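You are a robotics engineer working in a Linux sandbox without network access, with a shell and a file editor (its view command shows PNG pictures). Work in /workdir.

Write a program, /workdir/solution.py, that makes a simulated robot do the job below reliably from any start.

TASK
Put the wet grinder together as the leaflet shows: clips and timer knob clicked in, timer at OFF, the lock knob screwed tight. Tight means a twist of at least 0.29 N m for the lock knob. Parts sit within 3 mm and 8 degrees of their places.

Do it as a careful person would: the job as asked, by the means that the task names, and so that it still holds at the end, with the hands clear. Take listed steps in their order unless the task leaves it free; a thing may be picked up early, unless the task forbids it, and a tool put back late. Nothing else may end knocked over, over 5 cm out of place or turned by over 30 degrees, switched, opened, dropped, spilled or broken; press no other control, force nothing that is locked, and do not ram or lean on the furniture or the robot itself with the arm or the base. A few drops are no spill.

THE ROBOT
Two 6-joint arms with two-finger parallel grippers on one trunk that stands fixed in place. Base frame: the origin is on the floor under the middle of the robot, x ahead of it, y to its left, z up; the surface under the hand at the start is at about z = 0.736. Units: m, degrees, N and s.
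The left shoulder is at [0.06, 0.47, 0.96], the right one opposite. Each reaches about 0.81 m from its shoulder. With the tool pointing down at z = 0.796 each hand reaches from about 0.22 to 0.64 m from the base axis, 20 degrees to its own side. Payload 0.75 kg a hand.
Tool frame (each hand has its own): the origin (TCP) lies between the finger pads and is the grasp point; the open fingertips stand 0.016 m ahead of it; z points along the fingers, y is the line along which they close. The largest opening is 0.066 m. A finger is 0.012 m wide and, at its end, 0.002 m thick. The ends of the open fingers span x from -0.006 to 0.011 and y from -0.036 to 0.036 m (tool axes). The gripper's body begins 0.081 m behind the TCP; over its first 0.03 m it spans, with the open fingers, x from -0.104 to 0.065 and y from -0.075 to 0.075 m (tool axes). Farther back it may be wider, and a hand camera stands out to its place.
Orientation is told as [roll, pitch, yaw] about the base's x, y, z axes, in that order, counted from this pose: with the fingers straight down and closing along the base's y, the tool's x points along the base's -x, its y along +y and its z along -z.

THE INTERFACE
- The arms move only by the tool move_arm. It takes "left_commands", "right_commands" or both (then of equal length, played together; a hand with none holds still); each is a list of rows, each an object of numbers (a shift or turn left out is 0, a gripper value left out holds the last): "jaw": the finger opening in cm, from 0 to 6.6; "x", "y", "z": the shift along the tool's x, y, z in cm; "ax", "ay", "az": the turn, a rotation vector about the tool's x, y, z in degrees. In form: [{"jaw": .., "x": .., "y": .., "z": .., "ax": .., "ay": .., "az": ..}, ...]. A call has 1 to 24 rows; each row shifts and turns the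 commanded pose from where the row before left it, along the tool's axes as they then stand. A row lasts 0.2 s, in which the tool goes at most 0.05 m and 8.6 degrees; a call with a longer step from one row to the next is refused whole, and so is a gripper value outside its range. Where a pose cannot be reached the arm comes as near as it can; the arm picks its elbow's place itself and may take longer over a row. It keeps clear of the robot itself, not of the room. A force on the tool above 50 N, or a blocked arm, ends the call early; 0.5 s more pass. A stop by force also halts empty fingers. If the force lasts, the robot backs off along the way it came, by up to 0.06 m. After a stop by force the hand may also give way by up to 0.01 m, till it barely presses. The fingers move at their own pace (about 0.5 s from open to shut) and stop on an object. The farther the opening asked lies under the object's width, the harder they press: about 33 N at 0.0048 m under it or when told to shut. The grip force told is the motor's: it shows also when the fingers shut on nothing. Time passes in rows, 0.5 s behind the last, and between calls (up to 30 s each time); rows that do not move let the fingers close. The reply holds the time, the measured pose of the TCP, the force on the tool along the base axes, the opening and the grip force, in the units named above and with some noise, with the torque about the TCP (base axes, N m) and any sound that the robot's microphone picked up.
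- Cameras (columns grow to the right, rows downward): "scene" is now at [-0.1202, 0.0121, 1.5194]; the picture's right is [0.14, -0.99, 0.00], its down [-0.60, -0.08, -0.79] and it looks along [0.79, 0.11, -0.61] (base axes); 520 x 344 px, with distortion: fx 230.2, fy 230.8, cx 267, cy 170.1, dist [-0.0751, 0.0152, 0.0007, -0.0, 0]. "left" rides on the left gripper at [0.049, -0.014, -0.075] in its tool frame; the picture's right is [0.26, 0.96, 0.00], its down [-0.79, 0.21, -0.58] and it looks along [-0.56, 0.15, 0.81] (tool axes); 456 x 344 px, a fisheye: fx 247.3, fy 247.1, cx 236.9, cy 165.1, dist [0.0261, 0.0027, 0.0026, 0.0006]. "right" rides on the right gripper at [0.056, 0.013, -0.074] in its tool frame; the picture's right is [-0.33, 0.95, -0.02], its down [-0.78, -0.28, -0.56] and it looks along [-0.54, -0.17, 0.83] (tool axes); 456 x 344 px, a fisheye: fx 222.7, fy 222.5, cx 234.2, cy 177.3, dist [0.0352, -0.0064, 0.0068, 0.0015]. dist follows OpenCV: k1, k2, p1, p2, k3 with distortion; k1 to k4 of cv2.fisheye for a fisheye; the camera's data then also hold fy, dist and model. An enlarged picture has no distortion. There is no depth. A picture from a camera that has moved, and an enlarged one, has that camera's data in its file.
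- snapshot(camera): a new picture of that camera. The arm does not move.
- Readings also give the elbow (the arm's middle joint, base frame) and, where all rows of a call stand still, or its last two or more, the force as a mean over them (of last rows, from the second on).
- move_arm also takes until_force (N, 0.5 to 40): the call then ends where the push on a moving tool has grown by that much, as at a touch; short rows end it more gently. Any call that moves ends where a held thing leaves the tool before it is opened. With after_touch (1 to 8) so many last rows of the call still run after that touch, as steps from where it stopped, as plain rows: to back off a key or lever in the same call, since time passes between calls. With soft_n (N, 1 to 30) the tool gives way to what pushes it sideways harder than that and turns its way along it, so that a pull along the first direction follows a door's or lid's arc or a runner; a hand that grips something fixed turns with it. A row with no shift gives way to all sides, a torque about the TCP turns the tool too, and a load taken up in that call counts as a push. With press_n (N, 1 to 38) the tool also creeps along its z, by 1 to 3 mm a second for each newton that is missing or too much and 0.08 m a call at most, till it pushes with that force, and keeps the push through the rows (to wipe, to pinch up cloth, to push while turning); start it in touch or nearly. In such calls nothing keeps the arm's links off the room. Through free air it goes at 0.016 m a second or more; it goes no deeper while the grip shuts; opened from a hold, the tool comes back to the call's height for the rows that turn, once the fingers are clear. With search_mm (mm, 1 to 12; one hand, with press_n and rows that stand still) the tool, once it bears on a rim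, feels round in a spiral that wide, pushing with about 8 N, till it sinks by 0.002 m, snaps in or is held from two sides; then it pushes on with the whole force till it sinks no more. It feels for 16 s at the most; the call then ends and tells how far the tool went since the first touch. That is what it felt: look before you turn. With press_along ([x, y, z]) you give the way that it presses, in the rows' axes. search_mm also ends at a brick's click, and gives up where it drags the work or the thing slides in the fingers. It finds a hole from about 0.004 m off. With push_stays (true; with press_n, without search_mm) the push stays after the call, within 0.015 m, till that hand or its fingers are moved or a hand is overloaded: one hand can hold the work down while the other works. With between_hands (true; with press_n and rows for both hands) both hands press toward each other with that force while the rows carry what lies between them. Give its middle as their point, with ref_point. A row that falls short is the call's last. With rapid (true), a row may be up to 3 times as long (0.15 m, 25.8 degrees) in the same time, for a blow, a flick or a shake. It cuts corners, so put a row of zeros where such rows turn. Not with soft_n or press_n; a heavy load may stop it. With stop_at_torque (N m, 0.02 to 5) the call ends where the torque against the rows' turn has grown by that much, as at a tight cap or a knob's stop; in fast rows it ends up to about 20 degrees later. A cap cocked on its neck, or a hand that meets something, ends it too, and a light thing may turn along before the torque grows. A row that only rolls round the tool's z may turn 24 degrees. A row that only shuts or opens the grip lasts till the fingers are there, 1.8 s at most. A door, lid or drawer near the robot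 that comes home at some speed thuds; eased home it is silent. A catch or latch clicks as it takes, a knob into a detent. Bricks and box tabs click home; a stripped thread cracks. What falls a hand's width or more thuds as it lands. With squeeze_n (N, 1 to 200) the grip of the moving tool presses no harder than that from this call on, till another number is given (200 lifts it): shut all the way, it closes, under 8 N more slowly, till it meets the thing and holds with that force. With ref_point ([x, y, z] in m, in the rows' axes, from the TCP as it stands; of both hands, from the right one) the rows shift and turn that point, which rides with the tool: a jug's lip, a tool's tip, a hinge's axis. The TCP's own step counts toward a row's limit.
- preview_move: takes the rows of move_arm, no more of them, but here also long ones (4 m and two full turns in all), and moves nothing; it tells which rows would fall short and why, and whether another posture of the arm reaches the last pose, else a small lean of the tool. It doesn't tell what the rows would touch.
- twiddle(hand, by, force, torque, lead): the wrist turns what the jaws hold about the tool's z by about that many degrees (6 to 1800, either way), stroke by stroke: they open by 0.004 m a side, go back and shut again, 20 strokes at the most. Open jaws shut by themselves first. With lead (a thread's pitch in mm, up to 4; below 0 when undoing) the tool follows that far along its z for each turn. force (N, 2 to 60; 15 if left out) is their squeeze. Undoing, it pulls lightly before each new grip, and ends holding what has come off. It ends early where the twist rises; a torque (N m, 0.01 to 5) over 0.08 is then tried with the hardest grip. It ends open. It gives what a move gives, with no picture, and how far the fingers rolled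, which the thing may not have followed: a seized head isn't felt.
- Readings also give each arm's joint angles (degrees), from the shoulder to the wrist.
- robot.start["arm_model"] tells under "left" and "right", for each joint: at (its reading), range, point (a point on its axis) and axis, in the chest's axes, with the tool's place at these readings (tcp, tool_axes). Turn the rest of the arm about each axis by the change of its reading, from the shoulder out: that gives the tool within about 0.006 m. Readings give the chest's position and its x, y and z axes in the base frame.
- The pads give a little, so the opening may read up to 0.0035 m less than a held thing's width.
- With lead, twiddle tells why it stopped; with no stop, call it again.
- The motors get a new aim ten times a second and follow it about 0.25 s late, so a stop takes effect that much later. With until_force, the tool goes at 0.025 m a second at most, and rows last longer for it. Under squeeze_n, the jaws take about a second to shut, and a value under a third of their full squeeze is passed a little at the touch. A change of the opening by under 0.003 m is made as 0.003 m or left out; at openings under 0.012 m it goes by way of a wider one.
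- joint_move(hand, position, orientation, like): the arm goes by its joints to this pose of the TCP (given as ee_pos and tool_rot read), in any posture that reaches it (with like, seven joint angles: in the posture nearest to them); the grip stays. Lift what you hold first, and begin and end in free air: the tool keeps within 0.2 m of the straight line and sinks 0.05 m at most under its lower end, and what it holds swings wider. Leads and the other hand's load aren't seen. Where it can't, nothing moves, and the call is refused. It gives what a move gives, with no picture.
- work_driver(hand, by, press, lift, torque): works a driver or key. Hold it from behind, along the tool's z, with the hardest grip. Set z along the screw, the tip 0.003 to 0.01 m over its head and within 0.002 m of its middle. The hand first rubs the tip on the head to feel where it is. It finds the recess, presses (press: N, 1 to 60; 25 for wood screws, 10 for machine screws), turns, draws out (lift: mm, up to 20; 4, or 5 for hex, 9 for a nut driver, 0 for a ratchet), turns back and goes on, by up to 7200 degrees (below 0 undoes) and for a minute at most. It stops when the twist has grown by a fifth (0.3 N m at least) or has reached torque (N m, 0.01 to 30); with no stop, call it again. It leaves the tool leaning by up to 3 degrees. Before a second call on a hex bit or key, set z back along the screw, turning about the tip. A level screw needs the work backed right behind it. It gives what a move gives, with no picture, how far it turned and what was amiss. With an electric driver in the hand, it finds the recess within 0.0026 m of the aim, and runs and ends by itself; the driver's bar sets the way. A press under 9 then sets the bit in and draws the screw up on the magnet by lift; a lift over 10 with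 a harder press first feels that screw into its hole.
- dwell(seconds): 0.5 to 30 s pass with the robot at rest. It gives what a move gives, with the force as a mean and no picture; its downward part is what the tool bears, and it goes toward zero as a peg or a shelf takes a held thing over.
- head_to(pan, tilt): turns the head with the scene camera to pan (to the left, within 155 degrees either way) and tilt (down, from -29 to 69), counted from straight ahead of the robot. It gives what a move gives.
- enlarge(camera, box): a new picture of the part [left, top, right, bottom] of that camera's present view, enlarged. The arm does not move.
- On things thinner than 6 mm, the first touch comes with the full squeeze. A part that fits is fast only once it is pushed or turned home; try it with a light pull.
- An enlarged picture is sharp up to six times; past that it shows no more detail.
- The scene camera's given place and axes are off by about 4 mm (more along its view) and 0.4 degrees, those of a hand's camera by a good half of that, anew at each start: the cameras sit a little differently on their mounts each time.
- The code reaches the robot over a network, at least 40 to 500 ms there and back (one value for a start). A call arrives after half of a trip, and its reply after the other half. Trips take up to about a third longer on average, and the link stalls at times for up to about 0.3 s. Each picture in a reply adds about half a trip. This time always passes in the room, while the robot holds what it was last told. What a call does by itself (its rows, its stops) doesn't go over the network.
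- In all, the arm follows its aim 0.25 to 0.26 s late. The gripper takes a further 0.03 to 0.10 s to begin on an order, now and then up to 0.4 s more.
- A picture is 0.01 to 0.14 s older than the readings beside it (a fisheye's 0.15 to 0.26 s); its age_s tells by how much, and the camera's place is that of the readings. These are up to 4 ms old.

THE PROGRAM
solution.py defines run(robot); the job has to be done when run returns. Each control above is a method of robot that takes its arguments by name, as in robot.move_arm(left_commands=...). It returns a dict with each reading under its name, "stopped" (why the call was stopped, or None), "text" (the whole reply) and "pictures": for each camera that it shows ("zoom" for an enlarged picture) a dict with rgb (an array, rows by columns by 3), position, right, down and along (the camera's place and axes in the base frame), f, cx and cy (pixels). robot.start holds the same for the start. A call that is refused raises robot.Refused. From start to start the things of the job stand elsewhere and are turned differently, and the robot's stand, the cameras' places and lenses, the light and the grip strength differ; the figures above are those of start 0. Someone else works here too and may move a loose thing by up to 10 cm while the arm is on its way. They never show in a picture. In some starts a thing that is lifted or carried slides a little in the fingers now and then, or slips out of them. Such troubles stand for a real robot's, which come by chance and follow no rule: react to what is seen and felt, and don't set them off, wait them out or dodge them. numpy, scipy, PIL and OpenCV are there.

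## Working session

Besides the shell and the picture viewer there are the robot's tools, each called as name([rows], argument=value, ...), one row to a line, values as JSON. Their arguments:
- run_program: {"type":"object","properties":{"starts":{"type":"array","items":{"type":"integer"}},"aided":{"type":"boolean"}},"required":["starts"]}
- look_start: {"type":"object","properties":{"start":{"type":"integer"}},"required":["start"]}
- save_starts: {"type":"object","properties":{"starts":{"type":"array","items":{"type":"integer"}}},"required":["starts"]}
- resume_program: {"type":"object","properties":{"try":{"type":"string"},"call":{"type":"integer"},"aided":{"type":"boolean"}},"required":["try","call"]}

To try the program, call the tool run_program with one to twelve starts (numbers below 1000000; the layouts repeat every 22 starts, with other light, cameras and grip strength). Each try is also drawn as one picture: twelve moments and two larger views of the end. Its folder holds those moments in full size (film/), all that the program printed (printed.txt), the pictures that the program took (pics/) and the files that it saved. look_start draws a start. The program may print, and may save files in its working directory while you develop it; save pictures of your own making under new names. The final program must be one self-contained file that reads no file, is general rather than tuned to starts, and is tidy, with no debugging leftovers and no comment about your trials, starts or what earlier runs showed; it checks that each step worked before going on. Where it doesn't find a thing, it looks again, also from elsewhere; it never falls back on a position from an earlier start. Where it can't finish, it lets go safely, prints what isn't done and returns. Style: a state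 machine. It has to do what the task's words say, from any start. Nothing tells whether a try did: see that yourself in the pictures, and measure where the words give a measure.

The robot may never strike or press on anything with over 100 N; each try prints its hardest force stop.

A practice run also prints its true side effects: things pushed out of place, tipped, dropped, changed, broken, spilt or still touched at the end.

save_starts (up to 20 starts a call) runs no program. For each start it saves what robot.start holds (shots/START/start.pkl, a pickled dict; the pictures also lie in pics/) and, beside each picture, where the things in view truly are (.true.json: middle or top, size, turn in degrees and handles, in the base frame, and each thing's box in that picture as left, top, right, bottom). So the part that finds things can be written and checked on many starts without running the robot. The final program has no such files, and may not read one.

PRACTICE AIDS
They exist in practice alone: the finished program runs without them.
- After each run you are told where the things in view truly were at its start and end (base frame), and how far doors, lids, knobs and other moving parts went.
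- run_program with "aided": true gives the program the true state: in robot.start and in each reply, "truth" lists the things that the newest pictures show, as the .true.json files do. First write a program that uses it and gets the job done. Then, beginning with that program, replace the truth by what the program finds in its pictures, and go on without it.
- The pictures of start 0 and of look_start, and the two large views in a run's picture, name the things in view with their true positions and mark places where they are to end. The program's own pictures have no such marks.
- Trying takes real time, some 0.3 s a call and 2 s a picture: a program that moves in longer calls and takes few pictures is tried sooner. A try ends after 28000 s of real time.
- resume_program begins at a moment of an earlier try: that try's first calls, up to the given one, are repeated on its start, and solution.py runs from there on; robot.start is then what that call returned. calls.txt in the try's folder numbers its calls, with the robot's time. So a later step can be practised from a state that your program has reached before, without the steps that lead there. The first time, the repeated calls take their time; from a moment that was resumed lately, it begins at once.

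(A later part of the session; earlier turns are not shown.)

View /tmp/m.png

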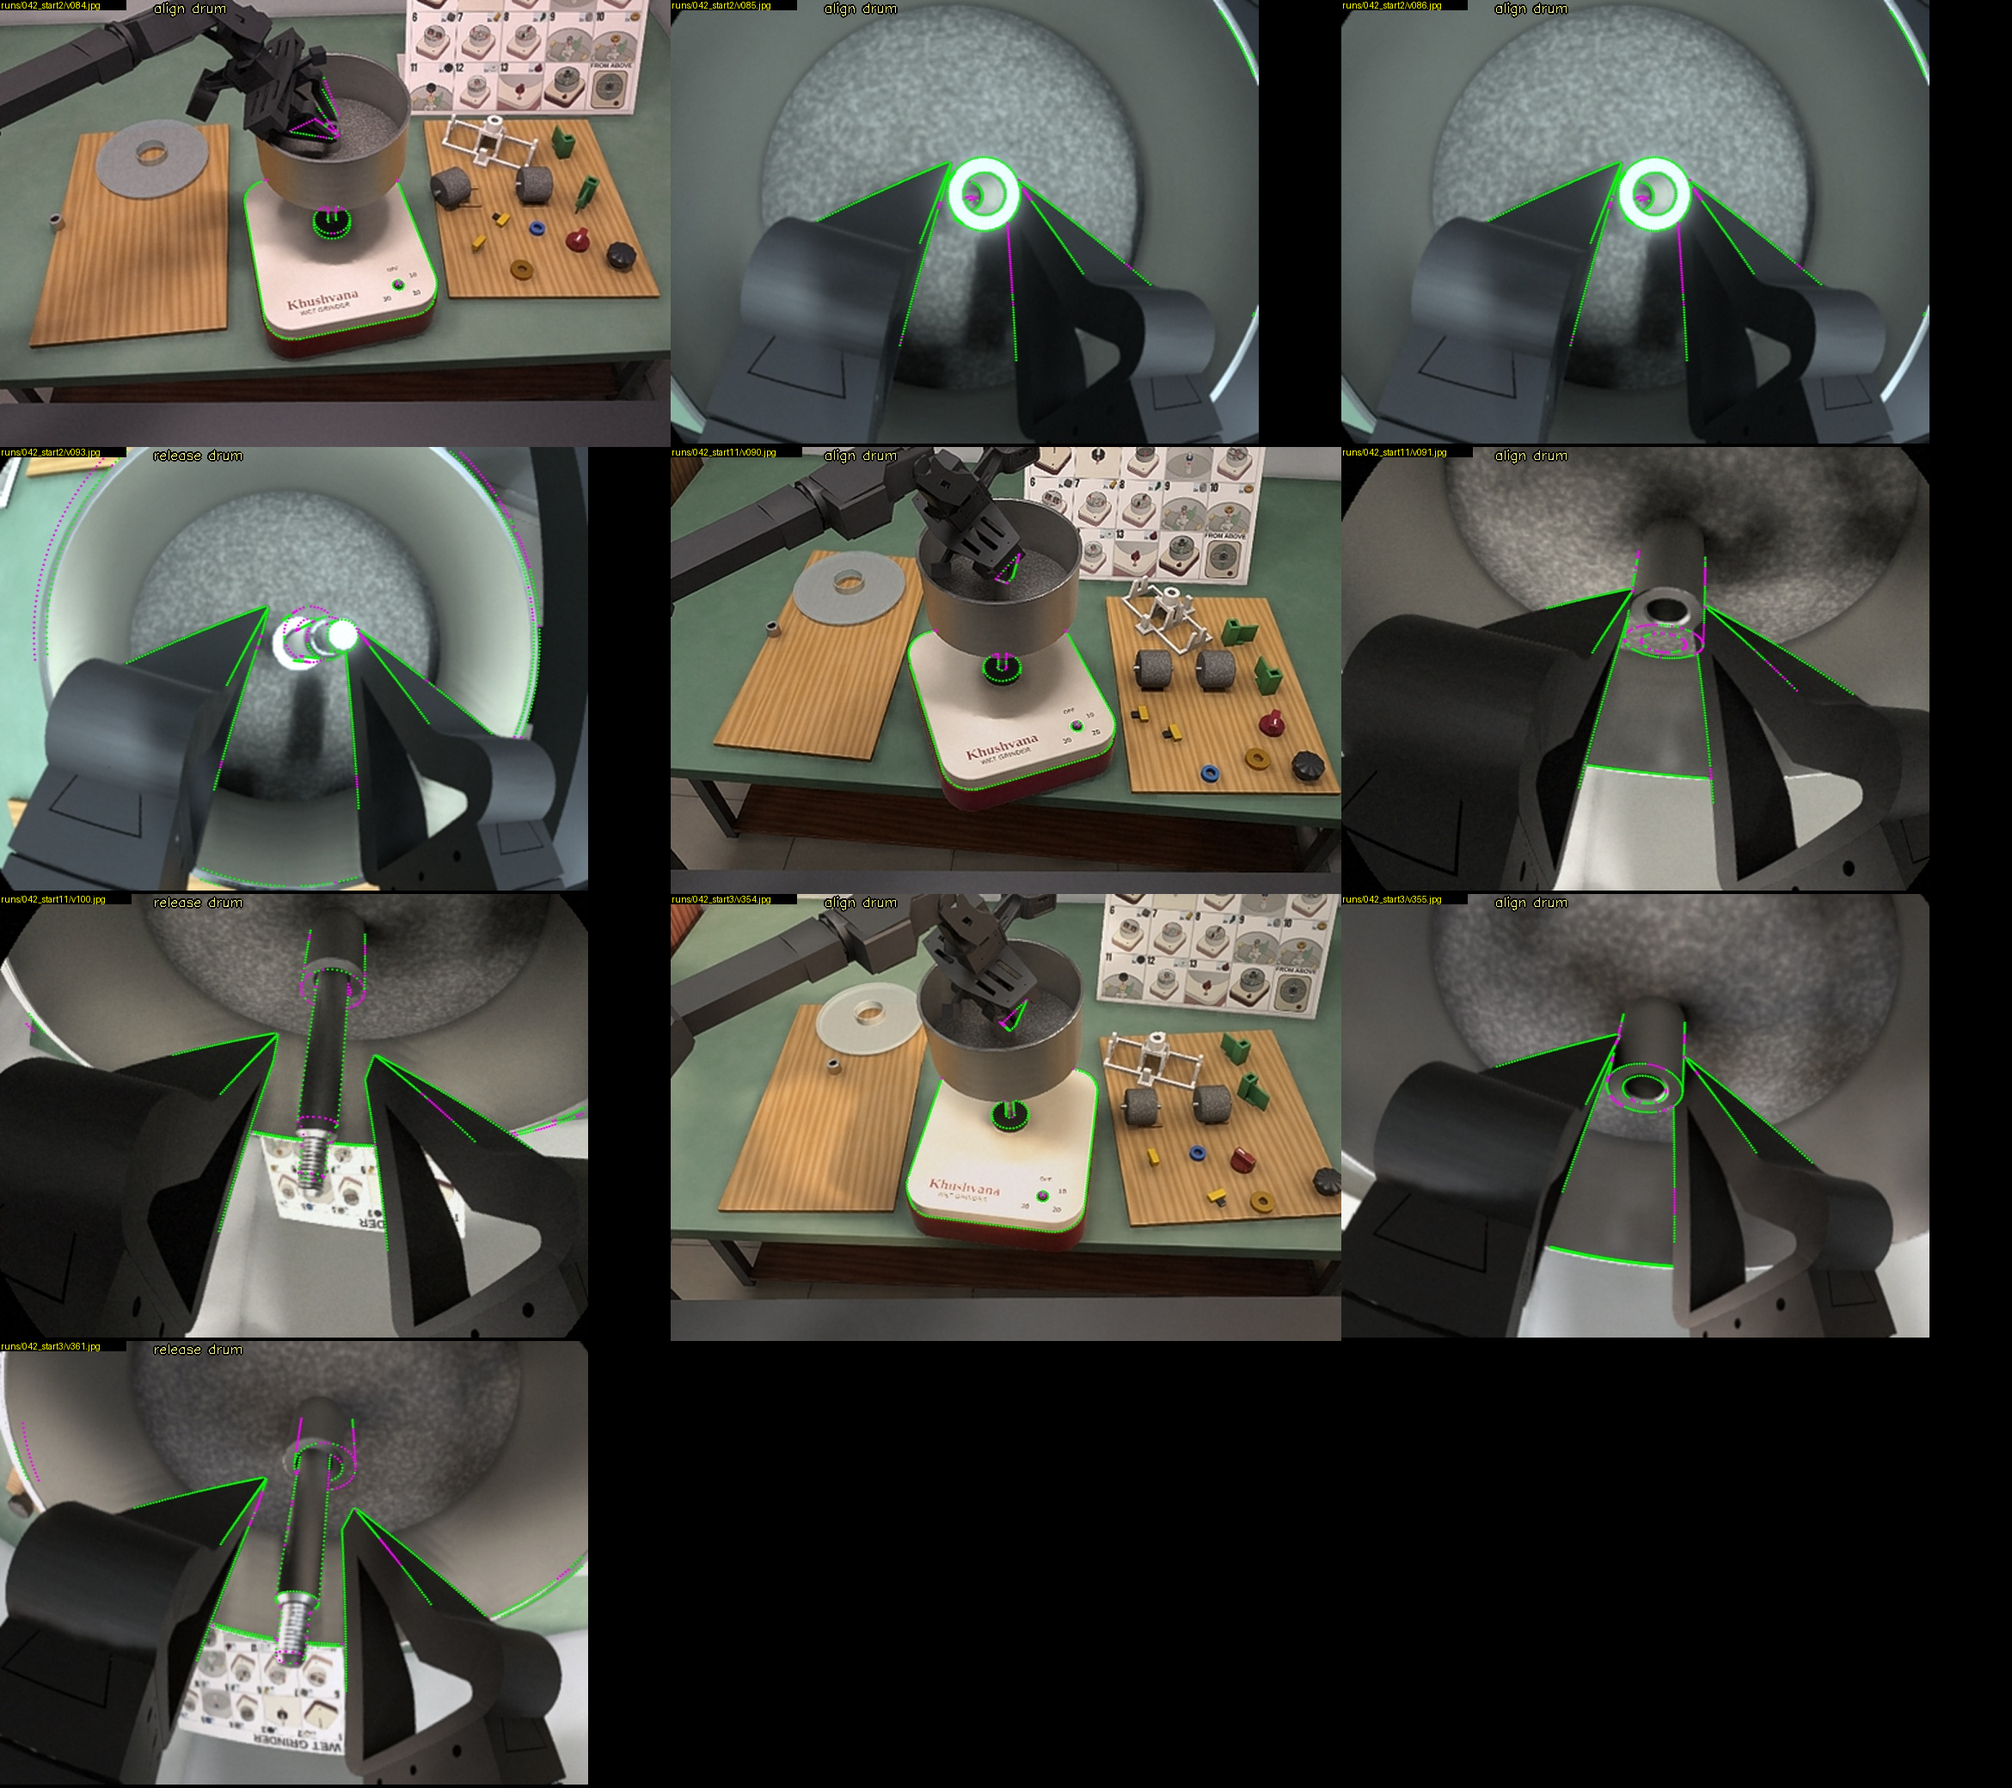

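```bash
cd /workdir && cat src/50_scene.py
```

```text
# ---------------------------------------------------------------- finding things

CELL = 4 * MM
GRID = np.stack(np.meshgrid(np.arange(0.18, 0.92, CELL), np.arange(-0.64, 0.64, CELL), 0.0, indexing="ij"), -1)[:, :, 0]
CUBE = np.array([(x, y, z) for x in (-1, 1) for y in (-1, 1) for z in (-1, 1)])


class Palette:
    """Sorts colours by their log ratios of red and of blue to green."""
    NAMES = ("wood", "table", "grey", "yellow", "red", "blue", "green")

    def __init__(self):
        self.centres = np.array([(0.23, -0.45), (-0.16, -0.16), (0.03, -0.08), (0.27, -1.15), (0.85, -0.25),
                                 (-0.42, 0.38), (-0.46, -0.55)])
        self.widths = np.array([(0.07, 0.1), (0.06, 0.08), (0.06, 0.08), (0.1, 0.3), (0.25, 0.3), (0.2, 0.2), (0.15, 0.15)])
        self.wood_light = 165.0

    def classify(self, rgb):
        tone = np.log(rgb + 5)
        hue = tone[..., [0, 2]] - tone[..., 1:2]
        odds = np.exp(-0.5 * (((hue[..., None, :] - self.centres) / self.widths) ** 2).sum(-1)) / self.widths.prod(1)
        return hue, odds / (odds.sum(-1, keepdims=True) + 1e-9)

    def adapt(self, rgb):
        """Takes on the light and the colour cast of a picture of the table."""
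        rgb = rgb[rgb.max(-1) > 70]
        for _ in range(3):
            hue, shares = self.classify(rgb)
            for k in range(3):
                self.centres[k] = np.average(hue, axis=0, weights=shares[:, k] + 1e-9)
        self.wood_light = np.average(rgb.max(-1), weights=shares[:, 0] + 1e-9)

    def share(self, colour, rgb):
        shares = self.classify(rgb)[1]
        low, high = {"dark": (-1, 0.55), "grey": (0.2, 1.1), "white": (0.62, 9)}.get(colour, (None, None))
        if low is None:
            return shares[..., self.NAMES.index(colour)]
        light = rgb.max(-1) / self.wood_light
        return shares[..., 2] * np.clip(0.5 + 4 * np.minimum(light - low, high - light), 0, 1)


class Eye:
    """A camera that takes whole and enlarged pictures."""

    def __init__(self, robot, name, camera):
        self.robot, self.name, self.camera = robot, name, camera
        self.lens = View(robot.start["pictures"][name], camera)
        self.palette = Palette()

    def whole(self):
        return View(self.robot.snapshot(camera=self.name)["pictures"][self.name], self.camera)

    def zoom(self, points):
        uv = self.lens.project(points)
        low = np.clip(uv.min(0), 0, self.lens.size - 30)
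        high = np.clip(uv.max(0), low + 30, self.lens.size)
        reply = self.robot.enlarge(camera=self.name, box=np.r_[low, high].tolist())
        return View(reply["pictures"]["zoom"], self.camera)

    def close_up(self, point, radius):
        return self.zoom(point + radius * (CUBE * [1, 1, 0]) @ self.camera.world[:3, :3].T)


class Scene:
    """Where the table, the boards and the parts are."""

    def __init__(self, robot, belief, arms):
        self.robot, self.belief, self.arms = robot, belief, arms
        self.parts = [Part(kind) for kind in catalogue() for _ in range(max(1, len(kind.seats)))]
        self.base, self.drum, self.cradle = (self.named(name)[0] for name in ("base", "drum", "cradle"))
        self.table = Body(Shape(box(100, 1200, -900, 900, -200, 0, drawn=False)))
        belief.put(self.table, None, pose((0, 0, 0.74)), spread((0, 0, 8), 0))
        self.deck = Body(DECK)
        self.boards = []
        self.sides = {arm: self.table.at + (0.57, arm.sign * 0.29, 0) for arm in arms}
        self.front = None  # the table's near edge, as a line that gives x for y
        self.palette = Palette()
        self.head = Eye(robot, "scene", Frame())
        self.eyes = {arm: Eye(robot, arm.side, arm.camera) for arm in arms}

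    def named(self, name):
        return [part for part in self.parts if part.name == name]

    def known(self, *without):
        return [part for part in self.parts if part.found and part not in without]

    def screens(self):
        """All that can stand in the way of a look."""
        return self.known() + [body for arm in self.arms for body in arm.fingers]

    def obstacles(self, *without):
        return self.known(*without) + self.boards + [self.table, self.deck]

    def supports(self, part):
        """What the part can lie on, from the table up, each with its height."""
        tops = [(self.table, 0)] + [(board, BOARD) for board in self.boards]
        tops += [(body, TOPS[body.name]) for body in self.known(part) if body.name in TOPS]
        return sorted(((body, body.point(top * MM * UP)[2]) for body, top in tops), key=lambda support: support[1])

    def ground(self, points, part=None):
        """The points let down onto what is under them."""
        points = np.array(points, float)
        for body, height in self.supports(part):
            points[body.distance(points * [1, 1, 0] + (height - 4 * MM) * UP, 5 * MM) < 3 * MM, 2] = height
        return points

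    def grounded(self, part, T, eye):
        """A pose moved along the line of sight onto the highest support that is then under it."""
        middle, bottom = apply(T, part.shape.middle), apply(T, part.cloud())[:, 2].min()
        for _, height in self.supports(part)[::-1]:
            shift = (middle - eye) * (height - bottom) / (middle - eye)[2]
            if abs(self.ground([middle + shift], part)[0, 2] - height) < MM:
                break
        return shifted(T, shift)

    # the table and the boards

    def overview(self):
        return self.head.zoom(GRID[[0, -1]][:, [0, 160, -1]].reshape(-1, 3) + (self.table.at[2] + 0.02) * UP)

    def survey(self):
        self.robot.head_to(pan=0, tilt=47)
        told = camera_pose(self.robot.snapshot(camera="scene")["pictures"]["scene"])
        self.belief.put(self.head.camera, None, told, spread(5, 0.4))
        wide = self.overview()
        self.palette.adapt(sample(wide.rgb, wide.project(self.ground(GRID[30:140, 40:-40]))))
        self.map_table(wide)
        self.search(self.head, wide)
        self.map_table(wide)

    def map_table(self, view):
        level = GRID + self.table.at[2] * UP
        rgb = sample(view.rgb, view.project(level))
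        green = self.palette.share("table", rgb) > 0.5
        green &= rgb[..., 1] > 0.62 * np.median(rgb[green, 1])
        green = cv2.morphologyEx(green.astype(np.uint8), cv2.MORPH_OPEN, np.ones((2, 7)))
        self.table_area = cv2.fillConvexPoly(0 * green, cv2.convexHull(cv2.findNonZero(green)), 1) > 0
        y, x = GRID[0, 60:-60, 1], GRID[self.table_area.argmax(0)[60:-60], 0, 0]
        self.front = np.polyfit(y, x, 1)

        wood = self.palette.share("wood", sample(view.rgb, view.project(level + BOARD * MM * UP))) > 0.5
        wood[wood] = view.unhidden(level[wood] + BOARD * MM * UP, [self.base] * self.base.found)
        wood = cv2.morphologyEx((wood & self.table_area).astype(np.uint8), cv2.MORPH_OPEN, np.ones((3, 3)))
        _, patches = cv2.connectedComponents(wood)
        wood &= np.bincount(patches.ravel())[patches] > 24
        self.boards = []
        for side in (-1, 1):
            cells = GRID[(wood > 0) & (side * (GRID[..., 1] - self.corridor(wood)) > 0)]
            if len(cells) > 300:
                corners = cv2.boxPoints(cv2.minAreaRect(np.float32(cells[:, :2] / MM)))
                shape = Shape(Block([(x, y, z) for x, y in corners for z in (-100, BOARD)], drawn=False))
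                self.boards.append(Body(shape, parent=self.table))

    @staticmethod
    def corridor(wood):
        """The y that parts the wood into a left and a right board."""
        y, split = GRID[wood > 0, 1], 0.0
        for _ in range(5):
            if y.min() < split < y.max():
                split = (np.percentile(y[y < split], 90) + np.percentile(y[y > split], 10)) / 2
        return split

    # parts

    def unexplained(self, part, view):
        """The ground's cells, and those in front of which is something unknown and not much larger than the part."""
        ground = self.ground(GRID, part) + 3 * MM * UP
        rgb = sample(view.rgb, view.project(ground))
        strange = self.palette.share("wood", rgb) + self.palette.share("table", rgb) < 0.7
        strange[strange] = view.unhidden(ground[strange], self.screens())
        if part.shape.reach < 0.12:
            large = cv2.blur(np.float32(strange & (ground[..., 2] < self.table.at[2] + 0.02)), (20, 20)) > 0.85
            strange &= cv2.dilate(np.uint8(large), np.ones((23, 23))) == 0
        return ground, strange & self.table_area

    def candidates(self, part, view):
        """Spots of the ground, best first, over which a patch has the part's colour and size."""
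        ground, strange = self.unexplained(part, view)
        share = self.palette.share(part.kind.colour, sample(view.rgb, view.project(ground))) * strange
        width = np.sqrt(part.shape.half[0] * part.shape.half[1]) / CELL
        patch = cv2.GaussianBlur(share, (0, 0), 0.6 * width) - 0.8 * cv2.GaussianBlur(share, (0, 0), 1.5 * width)
        peaks = (patch == cv2.dilate(patch, np.ones((5, 5)))) & (patch > max(0.03, 0.2 * patch.max()))
        spots = ground[peaks][np.argsort(-patch[peaks])[:5]] - 3 * MM * UP
        sight = view.camera.at - spots
        return spots + sight * [1, 1, 0] / sight[:, 2:] * min(part.shape.half.min(), BASE_TOP * MM)

    def guesses(self, part, view, spot):
        """Poses near a spot, best first, in which the part's outline meets edges."""
        pixel, reach, scored = view.pixel_size(spot), part.shape.reach, []
        blur = float(np.clip(round(0.03 * reach / pixel), 1, 5))
        for rest in part.kind.rests:
            for yaw in np.arange(0, part.kind.period(rest), 6 if reach > 0.08 else 12):
                part.T = part.resting(spot, rot_z(yaw * DEG) @ rest)
                _, uv, normals = view.outline(part, self.known(), 2 * blur + 1)
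                if len(uv) > 10:
                    shift, score = view.best_shift(uv, normals, int((8 * MM + 0.4 * reach) / pixel), blur)
                    moved = view.project(part.middle + np.diag([MM, MM, 0]))
                    by = np.linalg.solve((moved[:2] - moved[2]).T / MM, shift)
                    scored.append((score, shifted(part.T, np.r_[by, 0])))
        best = []
        for score, T in sorted(scored, key=lambda entry: -entry[0]):
            if all(np.linalg.norm(difference(T, other)[3:]) > 40 * DEG for other in best):
                best.append(T)
        return [self.grounded(part, T, view.camera.at) for T in best[:3]]

    def try_pose(self, part, view, T):
        """Fits the part from a pose on the ground; gives how well edges and colour bear it out."""
        radius = part.shape.half[:2].min() * 0.8 if part.last_seen and part.shape.reach < 0.08 else 6 * MM
        around = self.ground(apply(T, part.shape.middle) + radius * CUBE, part)[:, 2]
        rise = 6 if np.ptp(around) > MM else 1.5 if part.name == "stone" else 0.4
        tilt = 10 if np.ptp(around) > MM and part.last_seen else 0.3
        self.belief.put(part, self.table, inverse(self.table.T) @ T, spread((20, 20, rise), (tilt, tilt, 15)))
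        match, = self.belief.fit([(view, part)], self.screens(), (9, 6, 4, 3, 2)[2 * (part.shape.reach < 0.08):])
        fitting = min(self.tinted(part, view), self.apart(part, view)) / 0.4
        if part is self.base and not self.stub_shows(view):
            fitting = min(fitting, 0.6)
        return match.score * match.count / (match.count + 4) * min(1.0, fitting)

    def tinted(self, part, view, *also):
        """The share of the part that shows in its colour."""
        rgb = view.colours(part, self.screens())
        return sum(self.palette.share(colour, rgb).sum() for colour in (part.kind.colour, *also)) / (len(rgb) + 1)

    def stub_shows(self, view):
        """Whether the base has its dark timer stub where its pose would put it."""
        inner, outer = (np.median(sample(view.rgb, view.project(self.base.point(MM * (STUB + r * Round.spokes(1, 0.3))))))
                        for r in (4.5, 11))
        return inner < 0.7 * outer

    def apart(self, part, view):
        """The share of the ground around a part that shows bare, as it does not around a picture of the part."""
        ring = self.ground(part.middle + (part.shape.reach + 4 * MM) * Round.spokes(1, 0.15), part)
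        ring = ring[view.unhidden(ring + MM * UP, self.screens() + [part])]
        rgb = sample(view.rgb, view.project(ring))
        bare = self.palette.share("wood", rgb) + self.palette.share("table", rgb)
        return np.maximum(bare, ring[:, 2] > self.table.at[2] + 0.02).sum() / (len(ring) + 0.1)

    def trial(self, part, view, T):
        """The score and the pose that a fit from a pose would give."""
        memory = self.belief.remember()
        result = self.try_pose(part, view, T), view, part.world
        self.belief.recall(memory)
        return result

    @staticmethod
    def rivals(part, view, T):
        """Turned or shifted poses that are easily mistaken for a given one."""
        angles = [a for a in (-12, 12, 90, 180, 270) if abs(a) < part.kind.period(np.eye(3))]
        pivots = [apply(T, part.shape.middle), T[:3, 3]][:1 + (np.linalg.norm(part.shape.middle[:2]) > MM)]
        aside = 0.1 * part.shape.reach * unit((T[:3, 3] - view.camera.at) * FLAT)
        return [about(pivot, rot_z(a * DEG)) @ T for pivot in pivots for a in angles] + [shifted(T, s * aside) for s in (-1, 1)]

    def search(self, eye, wide):
        """Looks for all the parts that are missing."""
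        if self.known() == self.parts:
            return
        ground = self.ground(GRID[self.table_area][::3])
        self.palette = eye.palette = Palette()
        self.palette.adapt(sample(wide.rgb, wide.project(ground[wide.shows(wide.project(ground))])))
        views = []
        for part in sorted((p for p in self.parts if not p.found), key=lambda p: -p.shape.reach):
            near = part.seat and any(np.linalg.norm((point - part.seat.at)[:2]) < 0.03 for point in part.last_seen)
            part.found = bool(near and self.in_seat(part, eye) or self.on_ground(part, eye, wide, views))

    def on_ground(self, part, eye, wide, views):
        """Whether a missing part shows lying somewhere. The close-ups that this takes are added to the views."""
        best, reach = (0, None, None), part.shape.reach
        for spot in self.candidates(part, wide):
            middle = spot + part.shape.half[2] * UP
            radius = max(1.15 * reach, reach + 0.02, 0.15 * np.linalg.norm(middle - eye.camera.at))
            view = next((v for v, r in views if r < 1.4 * radius
                         and v.shows(v.project(middle), 1.1 * reach / v.pixel_size(middle))), None)
            if view is None:
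                view = eye.close_up(middle, radius)
                views.append((view, radius))
            part.parent, part.scale = None, self.belief.scale
            best = max([best] + [self.trial(part, view, T) for T in self.guesses(part, view, spot)], key=first)
            if best[0] > 0.55:
                break
        before = 0.25
        while best[0] > before + 0.03:
            before, view, T = best
            best = max([best] + [self.trial(part, view, rival) for rival in self.rivals(part, view, T)], key=first)
        score, view, T = best
        if score > 0.44:
            self.try_pose(part, view, self.grounded(part, T, view.camera.at))
            self.read_mark(part, view)
        return score > 0.44

    def in_seat(self, part, eye):
        """Whether a missing part shows in its seat."""
        memory = self.belief.remember()
        self.belief.put(part, part.seat.parent, part.seat.T, spread((2, 2, 3), 3))
        if eye.lens.shows(eye.lens.project(part.middle)):
            view = eye.close_up(part.middle, part.shape.reach + 0.04)
            match = self.belief.observe(view, [part], self.screens(), []).get(part)
            if match and match.score > 0.4 and self.tinted(part, view) > 0.4:
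                return True
        self.belief.recall(memory)
        return False

    def hiding_places(self, part):
        """Where the hands should look for a part that the head does not see."""
        top = self.base.point(BASE_TOP * MM * UP)
        places = list(part.last_seen)
        for arm, side in self.sides.items():
            places += [top + (x, arm.sign * 0.06, 0) for x in (0.06, -0.06)] + [side + (x, 0, 0) for x in (0.15, -0.1)]
        return self.ground(places)

    def read_mark(self, part, view):
        """Turns the timer knob round if its white mark shows on the other half of its fin."""
        if part.name == "timer knob":
            points = part.point(np.array([(s * x, y, 24.6) for s in (1, -1) for y in (-1.5, 0, 1.5) for x in range(5, 12)]) * MM)
            if view.unhidden(points, self.screens()).all() and unit(part.local(view.camera.at))[2] > 0.4:
                ahead, behind = sample(view.rgb, view.project(points))[:, 1].reshape(2, 3, -1).mean(2).max(1)
                if behind > 1.3 * ahead:
                    part.T = part.T @ pose(R=rot_z(np.pi))

    # looking from a hand

    def calibrate_camera(self, arm):
        """Finds how the camera sits on its hand from where it shows the fingers."""
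        view = self.eyes[arm].lens
        start = self.belief.sweep(view, arm.fingers, arm.fingers)
        self.belief.fit([(view, finger) for finger in arm.fingers], arm.fingers, (6, 4, 3, 2, 1.5), start)

    def look(self, arm, lead=(), view=None):
        """Updates the belief from a picture of a hand's camera; gives the parts that are not where they were expected."""
        view, self.palette = view or self.eyes[arm].whole(), self.eyes[arm].palette
        groups = [[part for part in lead if (part is arm.held) == held] for held in (False, True)]
        amiss = self.amiss(view, self.belief.observe(view, self.known(), self.screens(), groups))
        for part in set(lead) - set(amiss):
            self.read_mark(part, view)
        return amiss

    def inspect(self, arm, part):
        """Looks at a part that is about to be taken, which may have been nudged or lie tilted; tells whether it is there."""
        view, memory, results = self.eyes[arm].whole(), self.belief.remember(), []
        for handicap, doubt in ((0, spread((1, 1, 0.2), (0.2, 0.2, 2))), (0.15, spread((5, 5, 3), (12, 12, 8)))):
            self.belief.recall(memory)
            self.belief.loosen(part, doubt)
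            there = (self.base if part.done else part) not in self.look(arm, [part], view)
            score = Match(view, part, self.screens(), 1).score - handicap
            results.append((there and (score > 0.35 or not handicap), score, self.belief.remember()))
            if part.done or score > 0.6:
                break
        there, _, memory = max(results, key=lambda result: result[:2])
        self.belief.recall(memory)
        return there

    def amiss(self, view, matches):
        built = [match for part, match in matches.items() if part.done]
        amiss = [self.base] * int(sum(match.count * (match.score - SEEN) for match in built) < -8)
        colourless = [part for part in self.named("clip") if part in matches and self.tinted(part, view, "wood") < 0.45]
        return amiss + [part for part, match in matches.items() if not part.done and (match.score < SEEN or part in colourless)]

    def check_base(self):
        """Looks whether the base has moved, and finds it again if it has."""
        view = self.head.close_up(self.base.middle, 0.3)
        built, memory, fits = [part for part in self.parts if part.done], self.belief.remember(), []
        for shift, turn in ((0.5, 0.3), (15, 4), (45, 10)):
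            self.belief.recall(memory)
            self.belief.loosen(self.base, spread((shift, shift, 0), (0, 0, turn)))
            matches = self.belief.observe(view, built, self.screens(), [])
            fits.append((sum(match.count * match.score for match in matches.values()) - shift, self.belief.remember()))
            if self.base in matches and matches[self.base].score > 0.7:
                break
        self.belief.recall(max(fits, key=lambda fit: fit[0])[1])
```

```bash
cd /workdir && cat src/30_vision.py
```

```text
# ---------------------------------------------------------------- frames, pictures and the belief about them

class Frame:
    """A pose in its parent frame, or in the world if it has none."""
    size = 6

    def __init__(self, T=None, parent=None):
        self.T = np.eye(4) if T is None else T
        self.parent = parent

    @property
    def world(self):
        return self.T if self.parent is None else self.parent.world @ self.T

    @property
    def at(self):
        return self.world[:3, 3]

    def chain(self):
        return [self] + (self.parent.chain() if self.parent else [])

    def seen_from(self, other):
        return inverse(other.world) @ self.world

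    def basis(self):
        """The twists that the frame's unknowns give it."""
        return np.eye(6)

    def nudge(self, change):
        self.T = nudged(self.T, change)


class Body(Frame):
    name = ""

    def __init__(self, shape, T=None, parent=None):
        super().__init__(T, parent)
        self.shape, self.scale = shape, 1.0

    def point(self, local):
        return apply(self.world, np.asarray(local) * self.scale)

    def local(self, points):
        return apply(inverse(self.world), points) / self.scale

    def sized(self, T):
        """Poses from the catalogue, at this body's size."""
        T = np.array(T)
        T[..., :3, 3] *= self.scale
        return T

    @property
    def middle(self):
        return self.point(self.shape.middle)

    def distance(self, points, limit):
        """Signed distances of points from the body, up to a limit."""
        local = self.local(points)
        near = (np.abs(local - self.shape.middle) < self.shape.half + limit).all(-1)
        distance = np.full(near.shape, limit)
        if near.any():
            distance[near] = np.minimum(self.shape.distance(local[near]) * self.scale, limit)
        return distance

    def hides(self, points, eye):
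        return self.shape.hides(self.local(points), self.local(eye))


class Part(Body):
    def __init__(self, kind):
        super().__init__(kind.shape)
        self.kind, self.name, self.mass = kind, kind.name, kind.mass
        self.found = self.fast = False
        self.done = kind.name == "base"
        self.seat = None
        self.last_seen = []

    def lose(self):
        self.found, self.last_seen = self.done, [self.at]

    def offset(self, place):
        """The twist that takes a place to the part, in the axes of the place's parent."""
        T = self.seen_from(place.parent) @ self.sized(self.kind.alike)
        return difference(T[(T[:, :3, :3] * place.T[:3, :3]).sum((1, 2)).argmax()], place.T)

    def seated(self):
        """Whether it is in its place, though perhaps not yet pressed or screwed home."""
        rise = {"lock knob": 9, "clip": 4.5, "timer knob": 4.5}.get(self.name, 3)
        return bool(self.seat) and (np.abs(self.offset(self.seat)) < spread((3, 3, rise), 6)).all()

    @property
    def entry(self):
        return self.kind.entry * self.scale

    def cloud(self):
        return self.shape.cloud(float(np.clip(self.shape.reach / 14, 2 * MM, 12 * MM))) * self.scale

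    def resting(self, spot, R):
        """Its pose when it lies, turned by R, with its middle over a spot of the ground."""
        p = spot - R @ self.shape.middle * self.scale
        p[2] = spot[2] - (self.cloud() @ R[2]).min()
        return pose(p, R)


def camera_pose(picture):
    u, _, vt = np.linalg.svd(np.array([picture["right"], picture["down"], picture["along"]]).T)
    return pose(picture["position"], u @ vt)


def doubled(normals):
    x, y = normals[..., 0], normals[..., 1]
    return np.stack([x * x - y * y, 2 * x * y], -1)


def sample(image, uv):
    flat = np.asarray(uv, np.float32).reshape(-1, 2)
    grid = np.resize(flat, (len(flat) // 512 + 1, 512, 2))
    values = cv2.remap(image, grid, None, cv2.INTER_LINEAR, borderMode=cv2.BORDER_REPLICATE)
    return values.reshape(-1, *image.shape[2:])[:len(flat)].reshape(uv.shape[:-1] + image.shape[2:])


class View:
    """A picture with its lens and the frame of its camera."""

    def __init__(self, picture, camera):
        self.camera = camera
        self.rgb = cv2.GaussianBlur(np.asarray(picture["rgb"], np.float32), (0, 0), 0.8)
        self.size = np.array(self.rgb.shape[1::-1])
        self.focus = np.array([picture["f"], picture.get("fy", picture["f"])])
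        self.centre = np.array([picture["cx"], picture["cy"]]) - 0.5
        self.lens, self.dist = picture.get("model"), picture.get("dist")
        tone = np.log(self.rgb + 25)
        self.tone = tone + 0.7 * (tone - tone.mean(2, keepdims=True))
        self.fields = {}

    def pixels(self, seen):
        """Picture positions of points that are given in the camera's axes."""
        if self.lens == "fisheye":
            r = np.hypot(seen[..., :1], seen[..., 1:2]) + 1e-12
            a = np.minimum(np.arctan2(r, seen[..., 2:]), 1.5)
            flat = seen[..., :2] * (a / r * np.polyval(np.r_[self.dist[::-1], 1], a * a))
        else:
            flat = seen[..., :2] / np.maximum(seen[..., 2:], 1e-3)
            if self.lens:
                k1, k2, p1, p2, k3 = self.dist
                x, y = flat[..., 0], flat[..., 1]
                rr = x * x + y * y
                gain = 1 + rr * (k1 + rr * (k2 + rr * k3))
                flat = np.stack([x * gain + 2 * p1 * x * y + p2 * (rr + 2 * x * x),
                                 y * gain + 2 * p2 * x * y + p1 * (rr + 2 * y * y)], -1)
        return flat * self.focus + self.centre

    def project(self, points):
        return self.pixels(apply(inverse(self.camera.world), points))

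    def shows(self, uv, margin=3):
        inside = ((uv > margin) & (uv < self.size - 1 - margin)).all(-1)
        if self.lens == "fisheye":
            inside &= (((uv - self.centre) / self.focus) ** 2).sum(-1) < 1.04
        return inside

    def pixel_size(self, point):
        return np.linalg.norm(point - self.camera.at) / self.focus[0]

    def field(self, blur):
        """Edge directions as doubled angles, with a length near 1 on clear edges."""
        if blur not in self.fields:
            gx, gy = (cv2.Scharr(self.tone, -1, *d) / 32 for d in ((1, 0), (0, 1)))
            xx, yy, xy = (gx * gx).sum(2), (gy * gy).sum(2), (gx * gy).sum(2)
            field = np.dstack([xx - yy, 2 * xy]) / (xx + yy + 0.04 ** 2)[..., None]
            self.fields[blur] = cv2.GaussianBlur(field, (0, 0), blur) if blur else field
        return self.fields[blur]

    def unhidden(self, points, bodies):
        keep, eye = self.shows(self.project(points)), self.camera.at
        for body in bodies:
            if keep.any():
                keep[keep] = ~body.hides(points[keep], eye)
        return keep

    def outline(self, body, others=(), gap=3.0):
        """The body's visible edge points (own axes), their picture positions and their normals there."""
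        every = max(1, round(gap * self.pixel_size(body.middle) / Shape.SPACING))
        points, along, lifted = body.shape.outline(body.local(self.camera.at), every)
        keep = self.unhidden(body.point(lifted), [other for other in others if other is not body])
        points, along = points[keep], along[keep]
        uv = self.project(body.point(points))
        run = unit(self.project(body.point(points + 0.1 * MM * along)) - uv)
        return points, uv, run[:, ::-1] * [1, -1]

    def colours(self, part, others):
        """The picture's colours at the points of a part that show."""
        points, eye = part.cloud() / part.scale, part.local(self.camera.at)
        points = part.point(points[~part.shape.hides(points + MM * unit(eye - points), eye)])
        return sample(self.rgb, self.project(points[self.unhidden(points, [other for other in others if other is not part])]))

    def agreement(self, uv, normals, blur=0):
        return (sample(self.field(blur), uv) * doubled(normals)).sum(-1)

    def best_shift(self, uv, normals, span, blur):
        """The shift in pixels at which an outline fits best, and its score there."""
        corner = np.floor(uv.min(0)).astype(int)
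        cell = np.round(uv - corner).astype(int)
        w, h = cell.max(0) + 1
        stamp = np.zeros((h, w, 2), np.float32)
        np.add.at(stamp, (cell[:, 1], cell[:, 0]), doubled(normals) / (len(uv) + 10))
        move = np.float32([[1, 0, span - corner[0]], [0, 1, span - corner[1]]])
        area = cv2.warpAffine(self.field(blur), move, (w + 2 * span, h + 2 * span), flags=cv2.INTER_NEAREST)
        _, score, _, spot = cv2.minMaxLoc(cv2.matchTemplate(area, stamp, cv2.TM_CCORR))
        return np.array(spot) - span, score

    def crossings(self, uv, normals, span):
        """Offsets and weights of the three clearest edges along each normal."""
        steps = np.arange(-span - 1.5, span + 1.6, 0.5)
        line = uv[:, None] + steps[:, None] * normals[:, None]
        side = (normals[:, ::-1] * [1, -1])[:, None]
        tone = sum(sample(self.tone, line + k * side) for k in (-1.3, 0, 1.3)) / 3
        slope = np.linalg.norm(tone[:, 2:] - tone[:, :-2], axis=2)
        a, b, c = slope[:, :-2], slope[:, 1:-1], slope[:, 2:]
        offset = steps[2:-2] + 0.25 * (a - c) / np.minimum(a - 2 * b + c, -1e-9)
        aligned = self.agreement(line[:, 2:-2], normals[:, None])
        weight = np.where((b >= a) & (b > c) & (aligned > 0.1), aligned * b / (b + 0.05), 0)
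        best = np.argsort(-weight, axis=1)[:, :3]
        return np.take_along_axis(offset, best, 1), np.take_along_axis(weight, best, 1)


class Match:
    """The edges that a picture shows within a span (pixels) of a body's outline."""

    def __init__(self, view, body, others, span):
        self.view, self.body, self.span = view, body, span
        self.points, self.uv, self.normals = view.outline(body, others)
        self.count = len(self.points)
        self.offsets, self.weights = view.crossings(self.uv, self.normals, np.ceil(span))
        self.score = view.agreement(self.uv, self.normals).sum() / (self.count + 1)

    def gaps(self):
        """How far each point now lies from its likeliest edge, and the weight of that measurement."""
        moved = self.view.project(self.body.point(self.points)) - self.uv
        gaps = self.offsets - (moved * self.normals).sum(1)[:, None]
        trust = self.weights / (1 + (gaps / (0.6 * self.span)) ** 2) ** 2
        pick = np.arange(self.count), trust.argmax(1)
        noise = np.hypot(0.5, 0.25 * MM / self.view.pixel_size(self.body.middle))
        return gaps[pick], trust[pick] / noise ** 2 / (1 + trust[pick].sum() / 30)


class Belief:
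    """One Gaussian over the size of the parts and the poses of all uncertain frames."""

    def __init__(self):
        self.scale = 1.0
        self.cov = np.array([[0.025 ** 2]])
        self.slots = {}

    def remember(self):
        return self.scale, self.cov.copy(), dict(self.slots), [(f, dict(vars(f))) for f in self.slots]

    def recall(self, memory):
        self.scale, self.cov, self.slots = memory[0], memory[1].copy(), dict(memory[2])
        for frame, values in memory[3]:
            vars(frame).update(values)

    def loosen(self, frame, deviations, keep=1.0):
        """Adds uncertainty to a frame, keeping the given share of what it had."""
        if frame not in self.slots:
            self.slots[frame] = slice(len(self.cov), len(self.cov) + frame.size)
            self.cov = np.pad(self.cov, (0, frame.size))
        slot = self.slots[frame]
        self.cov[slot] *= keep
        self.cov[:, slot] *= keep
        self.cov[slot, slot] += np.diag(deviations ** 2)

    def put(self, frame, parent, T, deviations):
        """Gives a frame a new pose in a parent, unrelated to what was believed of it."""
        frame.parent, frame.T = parent, T
        self.loosen(frame, deviations, keep=0)
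        self.nudge(np.zeros(len(self.cov)))

    def hang(self, frame, parent):
        """Lets a frame ride on another parent from now on."""
        motion, axes = self.motion(frame, parent), parent.world[:3, :3].T
        change = np.eye(len(self.cov))
        change[self.slots[frame]] = np.vstack([axes @ motion[:3], axes @ motion[3:6]])
        self.cov = change @ self.cov @ change.T
        frame.T, frame.parent = frame.seen_from(parent), parent

    def nudge(self, change):
        self.scale *= np.exp(change[0])
        for frame, slot in self.slots.items():
            frame.nudge(change[slot])
            if isinstance(frame, Part):
                frame.scale = self.scale

    def motion(self, frame, other):
        """How the unknowns shift, turn and grow a frame against another, in the world's axes."""
        motion = np.zeros((7, len(self.cov)))
        motion[6, 0] = isinstance(frame, Part)
        for sign, end in ((1, frame), (-1, other)):
            for link in end.chain():
                if link in self.slots:
                    axes = link.parent.world[:3, :3] if link.parent else np.eye(3)
                    shift, turn = axes @ link.basis().reshape(2, 3, -1)
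                    shift = shift + np.cross(turn.T, frame.at - link.at).T
                    motion[:6, self.slots[link]] += sign * np.vstack([shift, turn])
        return motion

    def deviations(self, frame, other):
        motion = self.motion(frame, other)[:6]
        return np.sqrt(np.abs(np.diag(motion @ self.cov @ motion.T)))

    @staticmethod
    def flow(view, body, points, normals):
        """How far edge points move along their normals as the body shifts, turns and grows."""
        world = body.point(points)
        uv = view.project(world + 1e-5 * np.eye(4, 3)[:, None])
        pull = ((uv[:3] - uv[3]) * normals).sum(2).T / 1e-5
        return np.c_[pull, np.cross(world - body.at, pull), (pull * (world - body.at)).sum(1)]

    def sweep(self, view, bodies, others):
        """Tries the three most uncertain ways in which the outlines can move; gives the best change."""
        outlines = [(body, *view.outline(body, others)) for body in bodies]
        flow = np.vstack([self.flow(view, body, p, n) @ self.motion(body, view.camera) for body, p, _, n in outlines])
        if len(flow) < 8:
            return np.zeros(len(self.cov))
        some = slice(None, None, len(flow) // 220 + 1)
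        flow = flow[some] / np.sqrt(len(flow[some]))
        variances, modes = np.linalg.eigh(flow @ self.cov @ flow.T)
        sigmas = np.sqrt(np.abs(variances[-3:])) + 1e-6
        ways = self.cov @ flow.T @ modes[:, -3:] / sigmas ** 2
        step = max(1.5, np.prod(5 * sigmas + 2) ** (1 / 3) / 22)
        grid = np.stack(np.meshgrid(*[step * np.arange(-n, n + 1) for n in (2.7 * sigmas / step).round()]), -1).reshape(-1, 3)
        points, drift = [], []
        for body, p, _, _ in outlines:
            twist, arm = (self.motion(body, view.camera) @ ways).T, (body.point(p) - body.at)[:, None]
            points.append(body.point(p))
            drift.append(twist[:, :3] + np.cross(twist[:, 3:6], arm) + twist[:, 6:] * arm)
        uv = view.project(np.vstack(points)[some] + np.einsum("gk,nkd->gnd", grid, np.vstack(drift)[some]))
        normals = np.vstack([o[3] for o in outlines])[some]
        score = (view.agreement(uv, normals, round(step)) * view.shows(uv)).mean(1)
        return ways @ grid[np.argmax(score * np.exp(-0.015 * ((grid / sigmas) ** 2).sum(1)))]

    def fit(self, pairs, others, spans, start=None):
        """Updates the belief until, for each pair of view and body, the outline lies on the picture's edges."""
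        state = np.zeros(len(self.cov)) if start is None else start
        self.nudge(state)
        for span in spans:
            matches = [Match(view, body, others, span) for view, body in pairs]
            used = [(m, self.motion(m.body, m.view.camera), self.flow(m.view, m.body, m.points, m.normals))
                    for m in matches if m.count > 3]
            for _ in range(3):
                information, pull = np.zeros_like(self.cov), np.zeros_like(state)
                for match, motion, flow in used:
                    gaps, weights = match.gaps()
                    information += motion.T @ ((flow.T * weights) @ flow) @ motion
                    pull += (gaps * weights) @ flow @ motion
                damping = np.eye(len(state)) + self.cov @ information
                change = np.linalg.solve(damping, self.cov @ (pull + information @ state)) - state
                self.nudge(change)
                state = state + change
        cov = np.linalg.solve(damping, self.cov)
        self.cov = (cov + cov.T) / 2
        return matches

    def observe(self, view, bodies, others, groups):
        """Fits the bodies that show in a picture, leaving out those that are not where they were believed to be.

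        The coarse search goes by the given groups of bodies, which move independently. Gives the matches by body.
        """
        shown = [body for body in bodies if len(view.outline(body, others)[0]) >= 10]
        if not shown:
            return {}
        memory = self.remember()
        groups = [[body for body in group if body in shown] for group in groups]
        start = sum(self.sweep(view, group, others) for group in list(filter(None, groups)) or [shown])
        matches = {m.body: m for m in self.fit([(view, body) for body in shown], others, (6, 4, 2.5, 2), start)}
        sound = [body for body in shown if matches[body].score > SEEN]
        if len(sound) < len(shown):
            self.recall(memory)
            if sound:
                matches.update({m.body: m for m in self.fit([(view, b) for b in sound], others, (6, 4, 2.5, 2), start)})
        return matches


SEEN = 0.27  # the share of an outline that must lie on edges
```

```bash
cd /workdir && grep -v "==\|look\|align\|width\|at grip" runs/042_start3/log.txt | sed -n 1,62p | cut -c1-150; echo; grep -c pulled runs/042_start*/log.txt
```

```text
57 97s force [19.6, 8.0, -2.7] [-34.6, 41.5, 77.0, -38.1, 37.8, 64.0]
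59 99s pulled left [-23.4, -8.9, 0.0] [-9.8, 0.2, 0.0] [-4.7, -3.2, 0.0] -4.7
60 103s force [29.5, 8.6, -6.1] [-34.2, 41.5, 76.9, -40.9, 42.3, 74.5]
62 104s pulled left [-32.1, -13.5, 0.0] [-14.3, -1.0, 0.0] [-10.9, -7.6, 0.0] -5.4
63 108s the left arm was stopped: stopped in row 11 (left hand): the arm was blocked; th
63 108s force [3.7, -2.4, 1.1] [-34.3, 41.5, 77.1, -41.8, 45.5, 79.8]
66 111s pulled left [-36.0, -15.8, 0.0] [-13.6, -0.8, -0.0] [-14.0, -12.9, 0.0] -6.4
67 113s the left arm was stopped: stopped in row 5 (left hand): the arm was blocked; the
67 113s force [-3.0, -0.1, -4.5] [-34.3, 41.2, 77.5, -41.9, 45.2, 79.6]
70 116s pulled left [-35.0, -16.2, 0.0] [-0.648, 0.572, -0.0] [-14.0, -14.0, 0.0] -6.7
71 119s the left arm was stopped: stopped in row 5 (left hand): the arm was blocked; the
71 119s force [-3.4, 0.1, -4.6] [-34.4, 41.3, 77.1, -41.2, 45.5, 78.8]
74 121s pulled left [-23.5, -10.8, 0.0] [-0.042, 0.027, -0.0] [-14.0, -14.0, 0.0] -6.8
75 124s the left arm was stopped: stopped in row 5 (left hand): the arm was blocked; the
75 124s force [-3.9, 1.5, -4.4] [-34.4, 41.3, 77.1, -41.1, 45.5, 78.5]
78 126s pulled left [-22.7, -10.5, 0.0] [0.103, 0.01, 0.0] [-14.0, -14.0, 0.0] -6.9
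79 129s the left arm was stopped: stopped in row 5 (left hand): the arm was blocked; the
79 129s force [1.3, -1.7, -4.2] [-34.5, 41.5, 76.6, -40.4, 46.2, 78.0]
82 131s pulled left [-22.8, -10.5, 0.0] [-0.5, 0.084, -0.0] [-14.0, -14.0, 0.0] -6.9
93 151s force [23.4, 6.9, -6.5] [-39.2, 35.3, 88.4, -32.8, 26.1, 47.8]
95 152s pulled left [-22.0, -11.9, 0.0] [-5.8, 0.2, 0.0] [-5.6, -4.3, 0.0] -6.1
96 156s force [23.6, 15.5, 0.1] [-38.6, 35.3, 88.4, -39.3, 29.9, 61.3]
98 158s pulled left [-27.2, -14.6, 0.0] [-11.8, -2.7, -0.0] [-10.9, -8.5, 0.0] -7.1
99 161s the left arm was stopped: stopped in row 9 (left hand): the arm was blocked; the
99 161s force [1.9, -2.4, 0.3] [-38.6, 35.4, 88.1, -40.2, 31.7, 65.1]
102 164s pulled left [-31.9, -19.1, 0.0] [-5.3, -1.0, 0.0] [-14.0, -14.0, 0.0] -7.4
103 166s the left arm was stopped: stopped in row 5 (left hand): the arm was blocked; the
103 166s force [3.4, -3.0, -3.1] [-38.6, 35.4, 88.1, -40.1, 31.7, 65.0]
106 169s pulled left [-25.3, -16.9, 0.0] [0.002, -0.004, 0.0] [-14.0, -14.0, 0.0] -7.6
107 172s the left arm was stopped: stopped in row 5 (left hand): the arm was blocked; the
107 172s force [4.1, -5.1, -2.9] [-38.6, 35.4, 87.9, -39.3, 32.0, 64.0]
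110 174s pulled left [-20.8, -13.9, 0.0] [-0.155, -0.008, -0.0] [-14.0, -14.0, 0.0] -7.5
111 177s the left arm was stopped: stopped in row 5 (left hand): the arm was blocked; the
111 177s force [4.4, -3.8, -2.3] [-38.7, 35.4, 88.0, -39.3, 31.9, 63.9]
114 179s pulled left [-20.9, -14.0, 0.0] [0.016, -0.018, 0.0] [-14.0, -14.0, 0.0] -7.4
115 182s the left arm was stopped: stopped in row 5 (left hand): the arm was blocked; the
115 182s force [4.7, -4.4, -1.7] [-38.7, 35.4, 88.0, -39.0, 31.8, 63.6]
118 184s pulled left [-20.8, -13.9, 0.0] [0.033, 0.025, -0.0] [-14.0, -14.0, 0.0] -7.5
129 204s force [19.6, 13.4, -7.2] [-41.7, 33.5, 91.7, -29.3, 22.9, 41.0]
131 205s pulled left [-20.8, -13.9, 0.0] [-4.0, -0.4, -0.0] [-5.9, -4.8, 0.0] -7.2
132 209s the left arm was stopped: stopped in row 11 (left hand): the arm was blocked; th
132 209s force [3.9, -3.5, -2.7] [-41.2, 33.7, 91.5, -33.3, 24.5, 48.5]
135 212s pulled left [-23.2, -17.4, 0.0] [-2.0, -0.3, 0.0] [-13.3, -10.8, 0.0] -7.3
136 215s the left arm was stopped: stopped in row 6 (left hand): the arm was blocked; the
136 215s force [2.3, -3.6, -1.4] [-41.1, 33.6, 91.5, -33.9, 24.7, 49.8]
139 217s pulled left [-21.6, -16.2, 0.0] [-1.0, 0.0, -0.0] [-14.0, -14.0, 0.0] -7.3
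140 220s the left arm was stopped: stopped in row 5 (left hand): the arm was blocked; the
140 220s force [3.4, -4.8, -2.5] [-41.2, 33.6, 91.5, -33.6, 24.7, 49.2]
143 222s pulled left [-19.7, -16.9, 0.0] [0.027, -0.011, 0.0] [-14.0, -14.0, 0.0] -7.2
144 225s the left arm was stopped: stopped in row 5 (left hand): the arm was blocked; the
144 225s force [2.9, -3.4, -1.5] [-41.2, 33.6, 91.6, -33.3, 24.5, 48.8]
147 227s pulled left [-19.0, -16.3, 0.0] [0.027, -0.025, 0.0] [-14.0, -14.0, 0.0] -7.1
148 230s the left arm was stopped: stopped in row 5 (left hand): the arm was blocked; the
148 230s force [4.3, -3.9, -3.1] [-41.2, 33.6, 91.6, -33.4, 24.7, 49.3]
151 233s pulled left [-20.0, -15.0, 0.0] [-0.222, 0.109, 0.0] [-14.0, -14.0, 0.0] -7.1
152 235s the left arm was stopped: stopped in row 5 (left hand): the arm was blocked; the
152 235s force [4.5, -3.7, -1.0] [-41.3, 33.6, 91.6, -32.9, 24.5, 48.6]
155 238s pulled left [-19.2, -16.4, 0.0] [0.061, -0.014, -0.0] [-14.0, -14.0, 0.0] -7.2
166 257s force [20.1, 12.4, -5.0] [-42.6, 33.0, 92.4, -25.7, 22.1, 35.2]
168 258s pulled left [-20.0, -15.0, 0.0] [-2.0, -0.3, -0.0] [-6.3, -5.2, 0.0] -7.5
169 262s force [21.9, 22.5, -4.5] [-42.2, 33.0, 92.3, -30.1, 23.7, 43.4]
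171 264s pulled left [-21.7, -16.2, 0.0] [-4.0, -0.9, -0.0] [-12.5, -10.6, 0.0] -8.3

runs/042_start0/log.txt:4
runs/042_start1/log.txt:56
runs/042_start10/log.txt:4
runs/042_start11/log.txt:3
runs/042_start2/log.txt:2
runs/042_start3/log.txt:50
runs/042_start4/log.txt:2
runs/042_start5/log.txt:37
runs/042_start6/log.txt:2
runs/042_start7/log.txt:3
runs/042_start8/log.txt:3
runs/042_start9/log.txt:11
```

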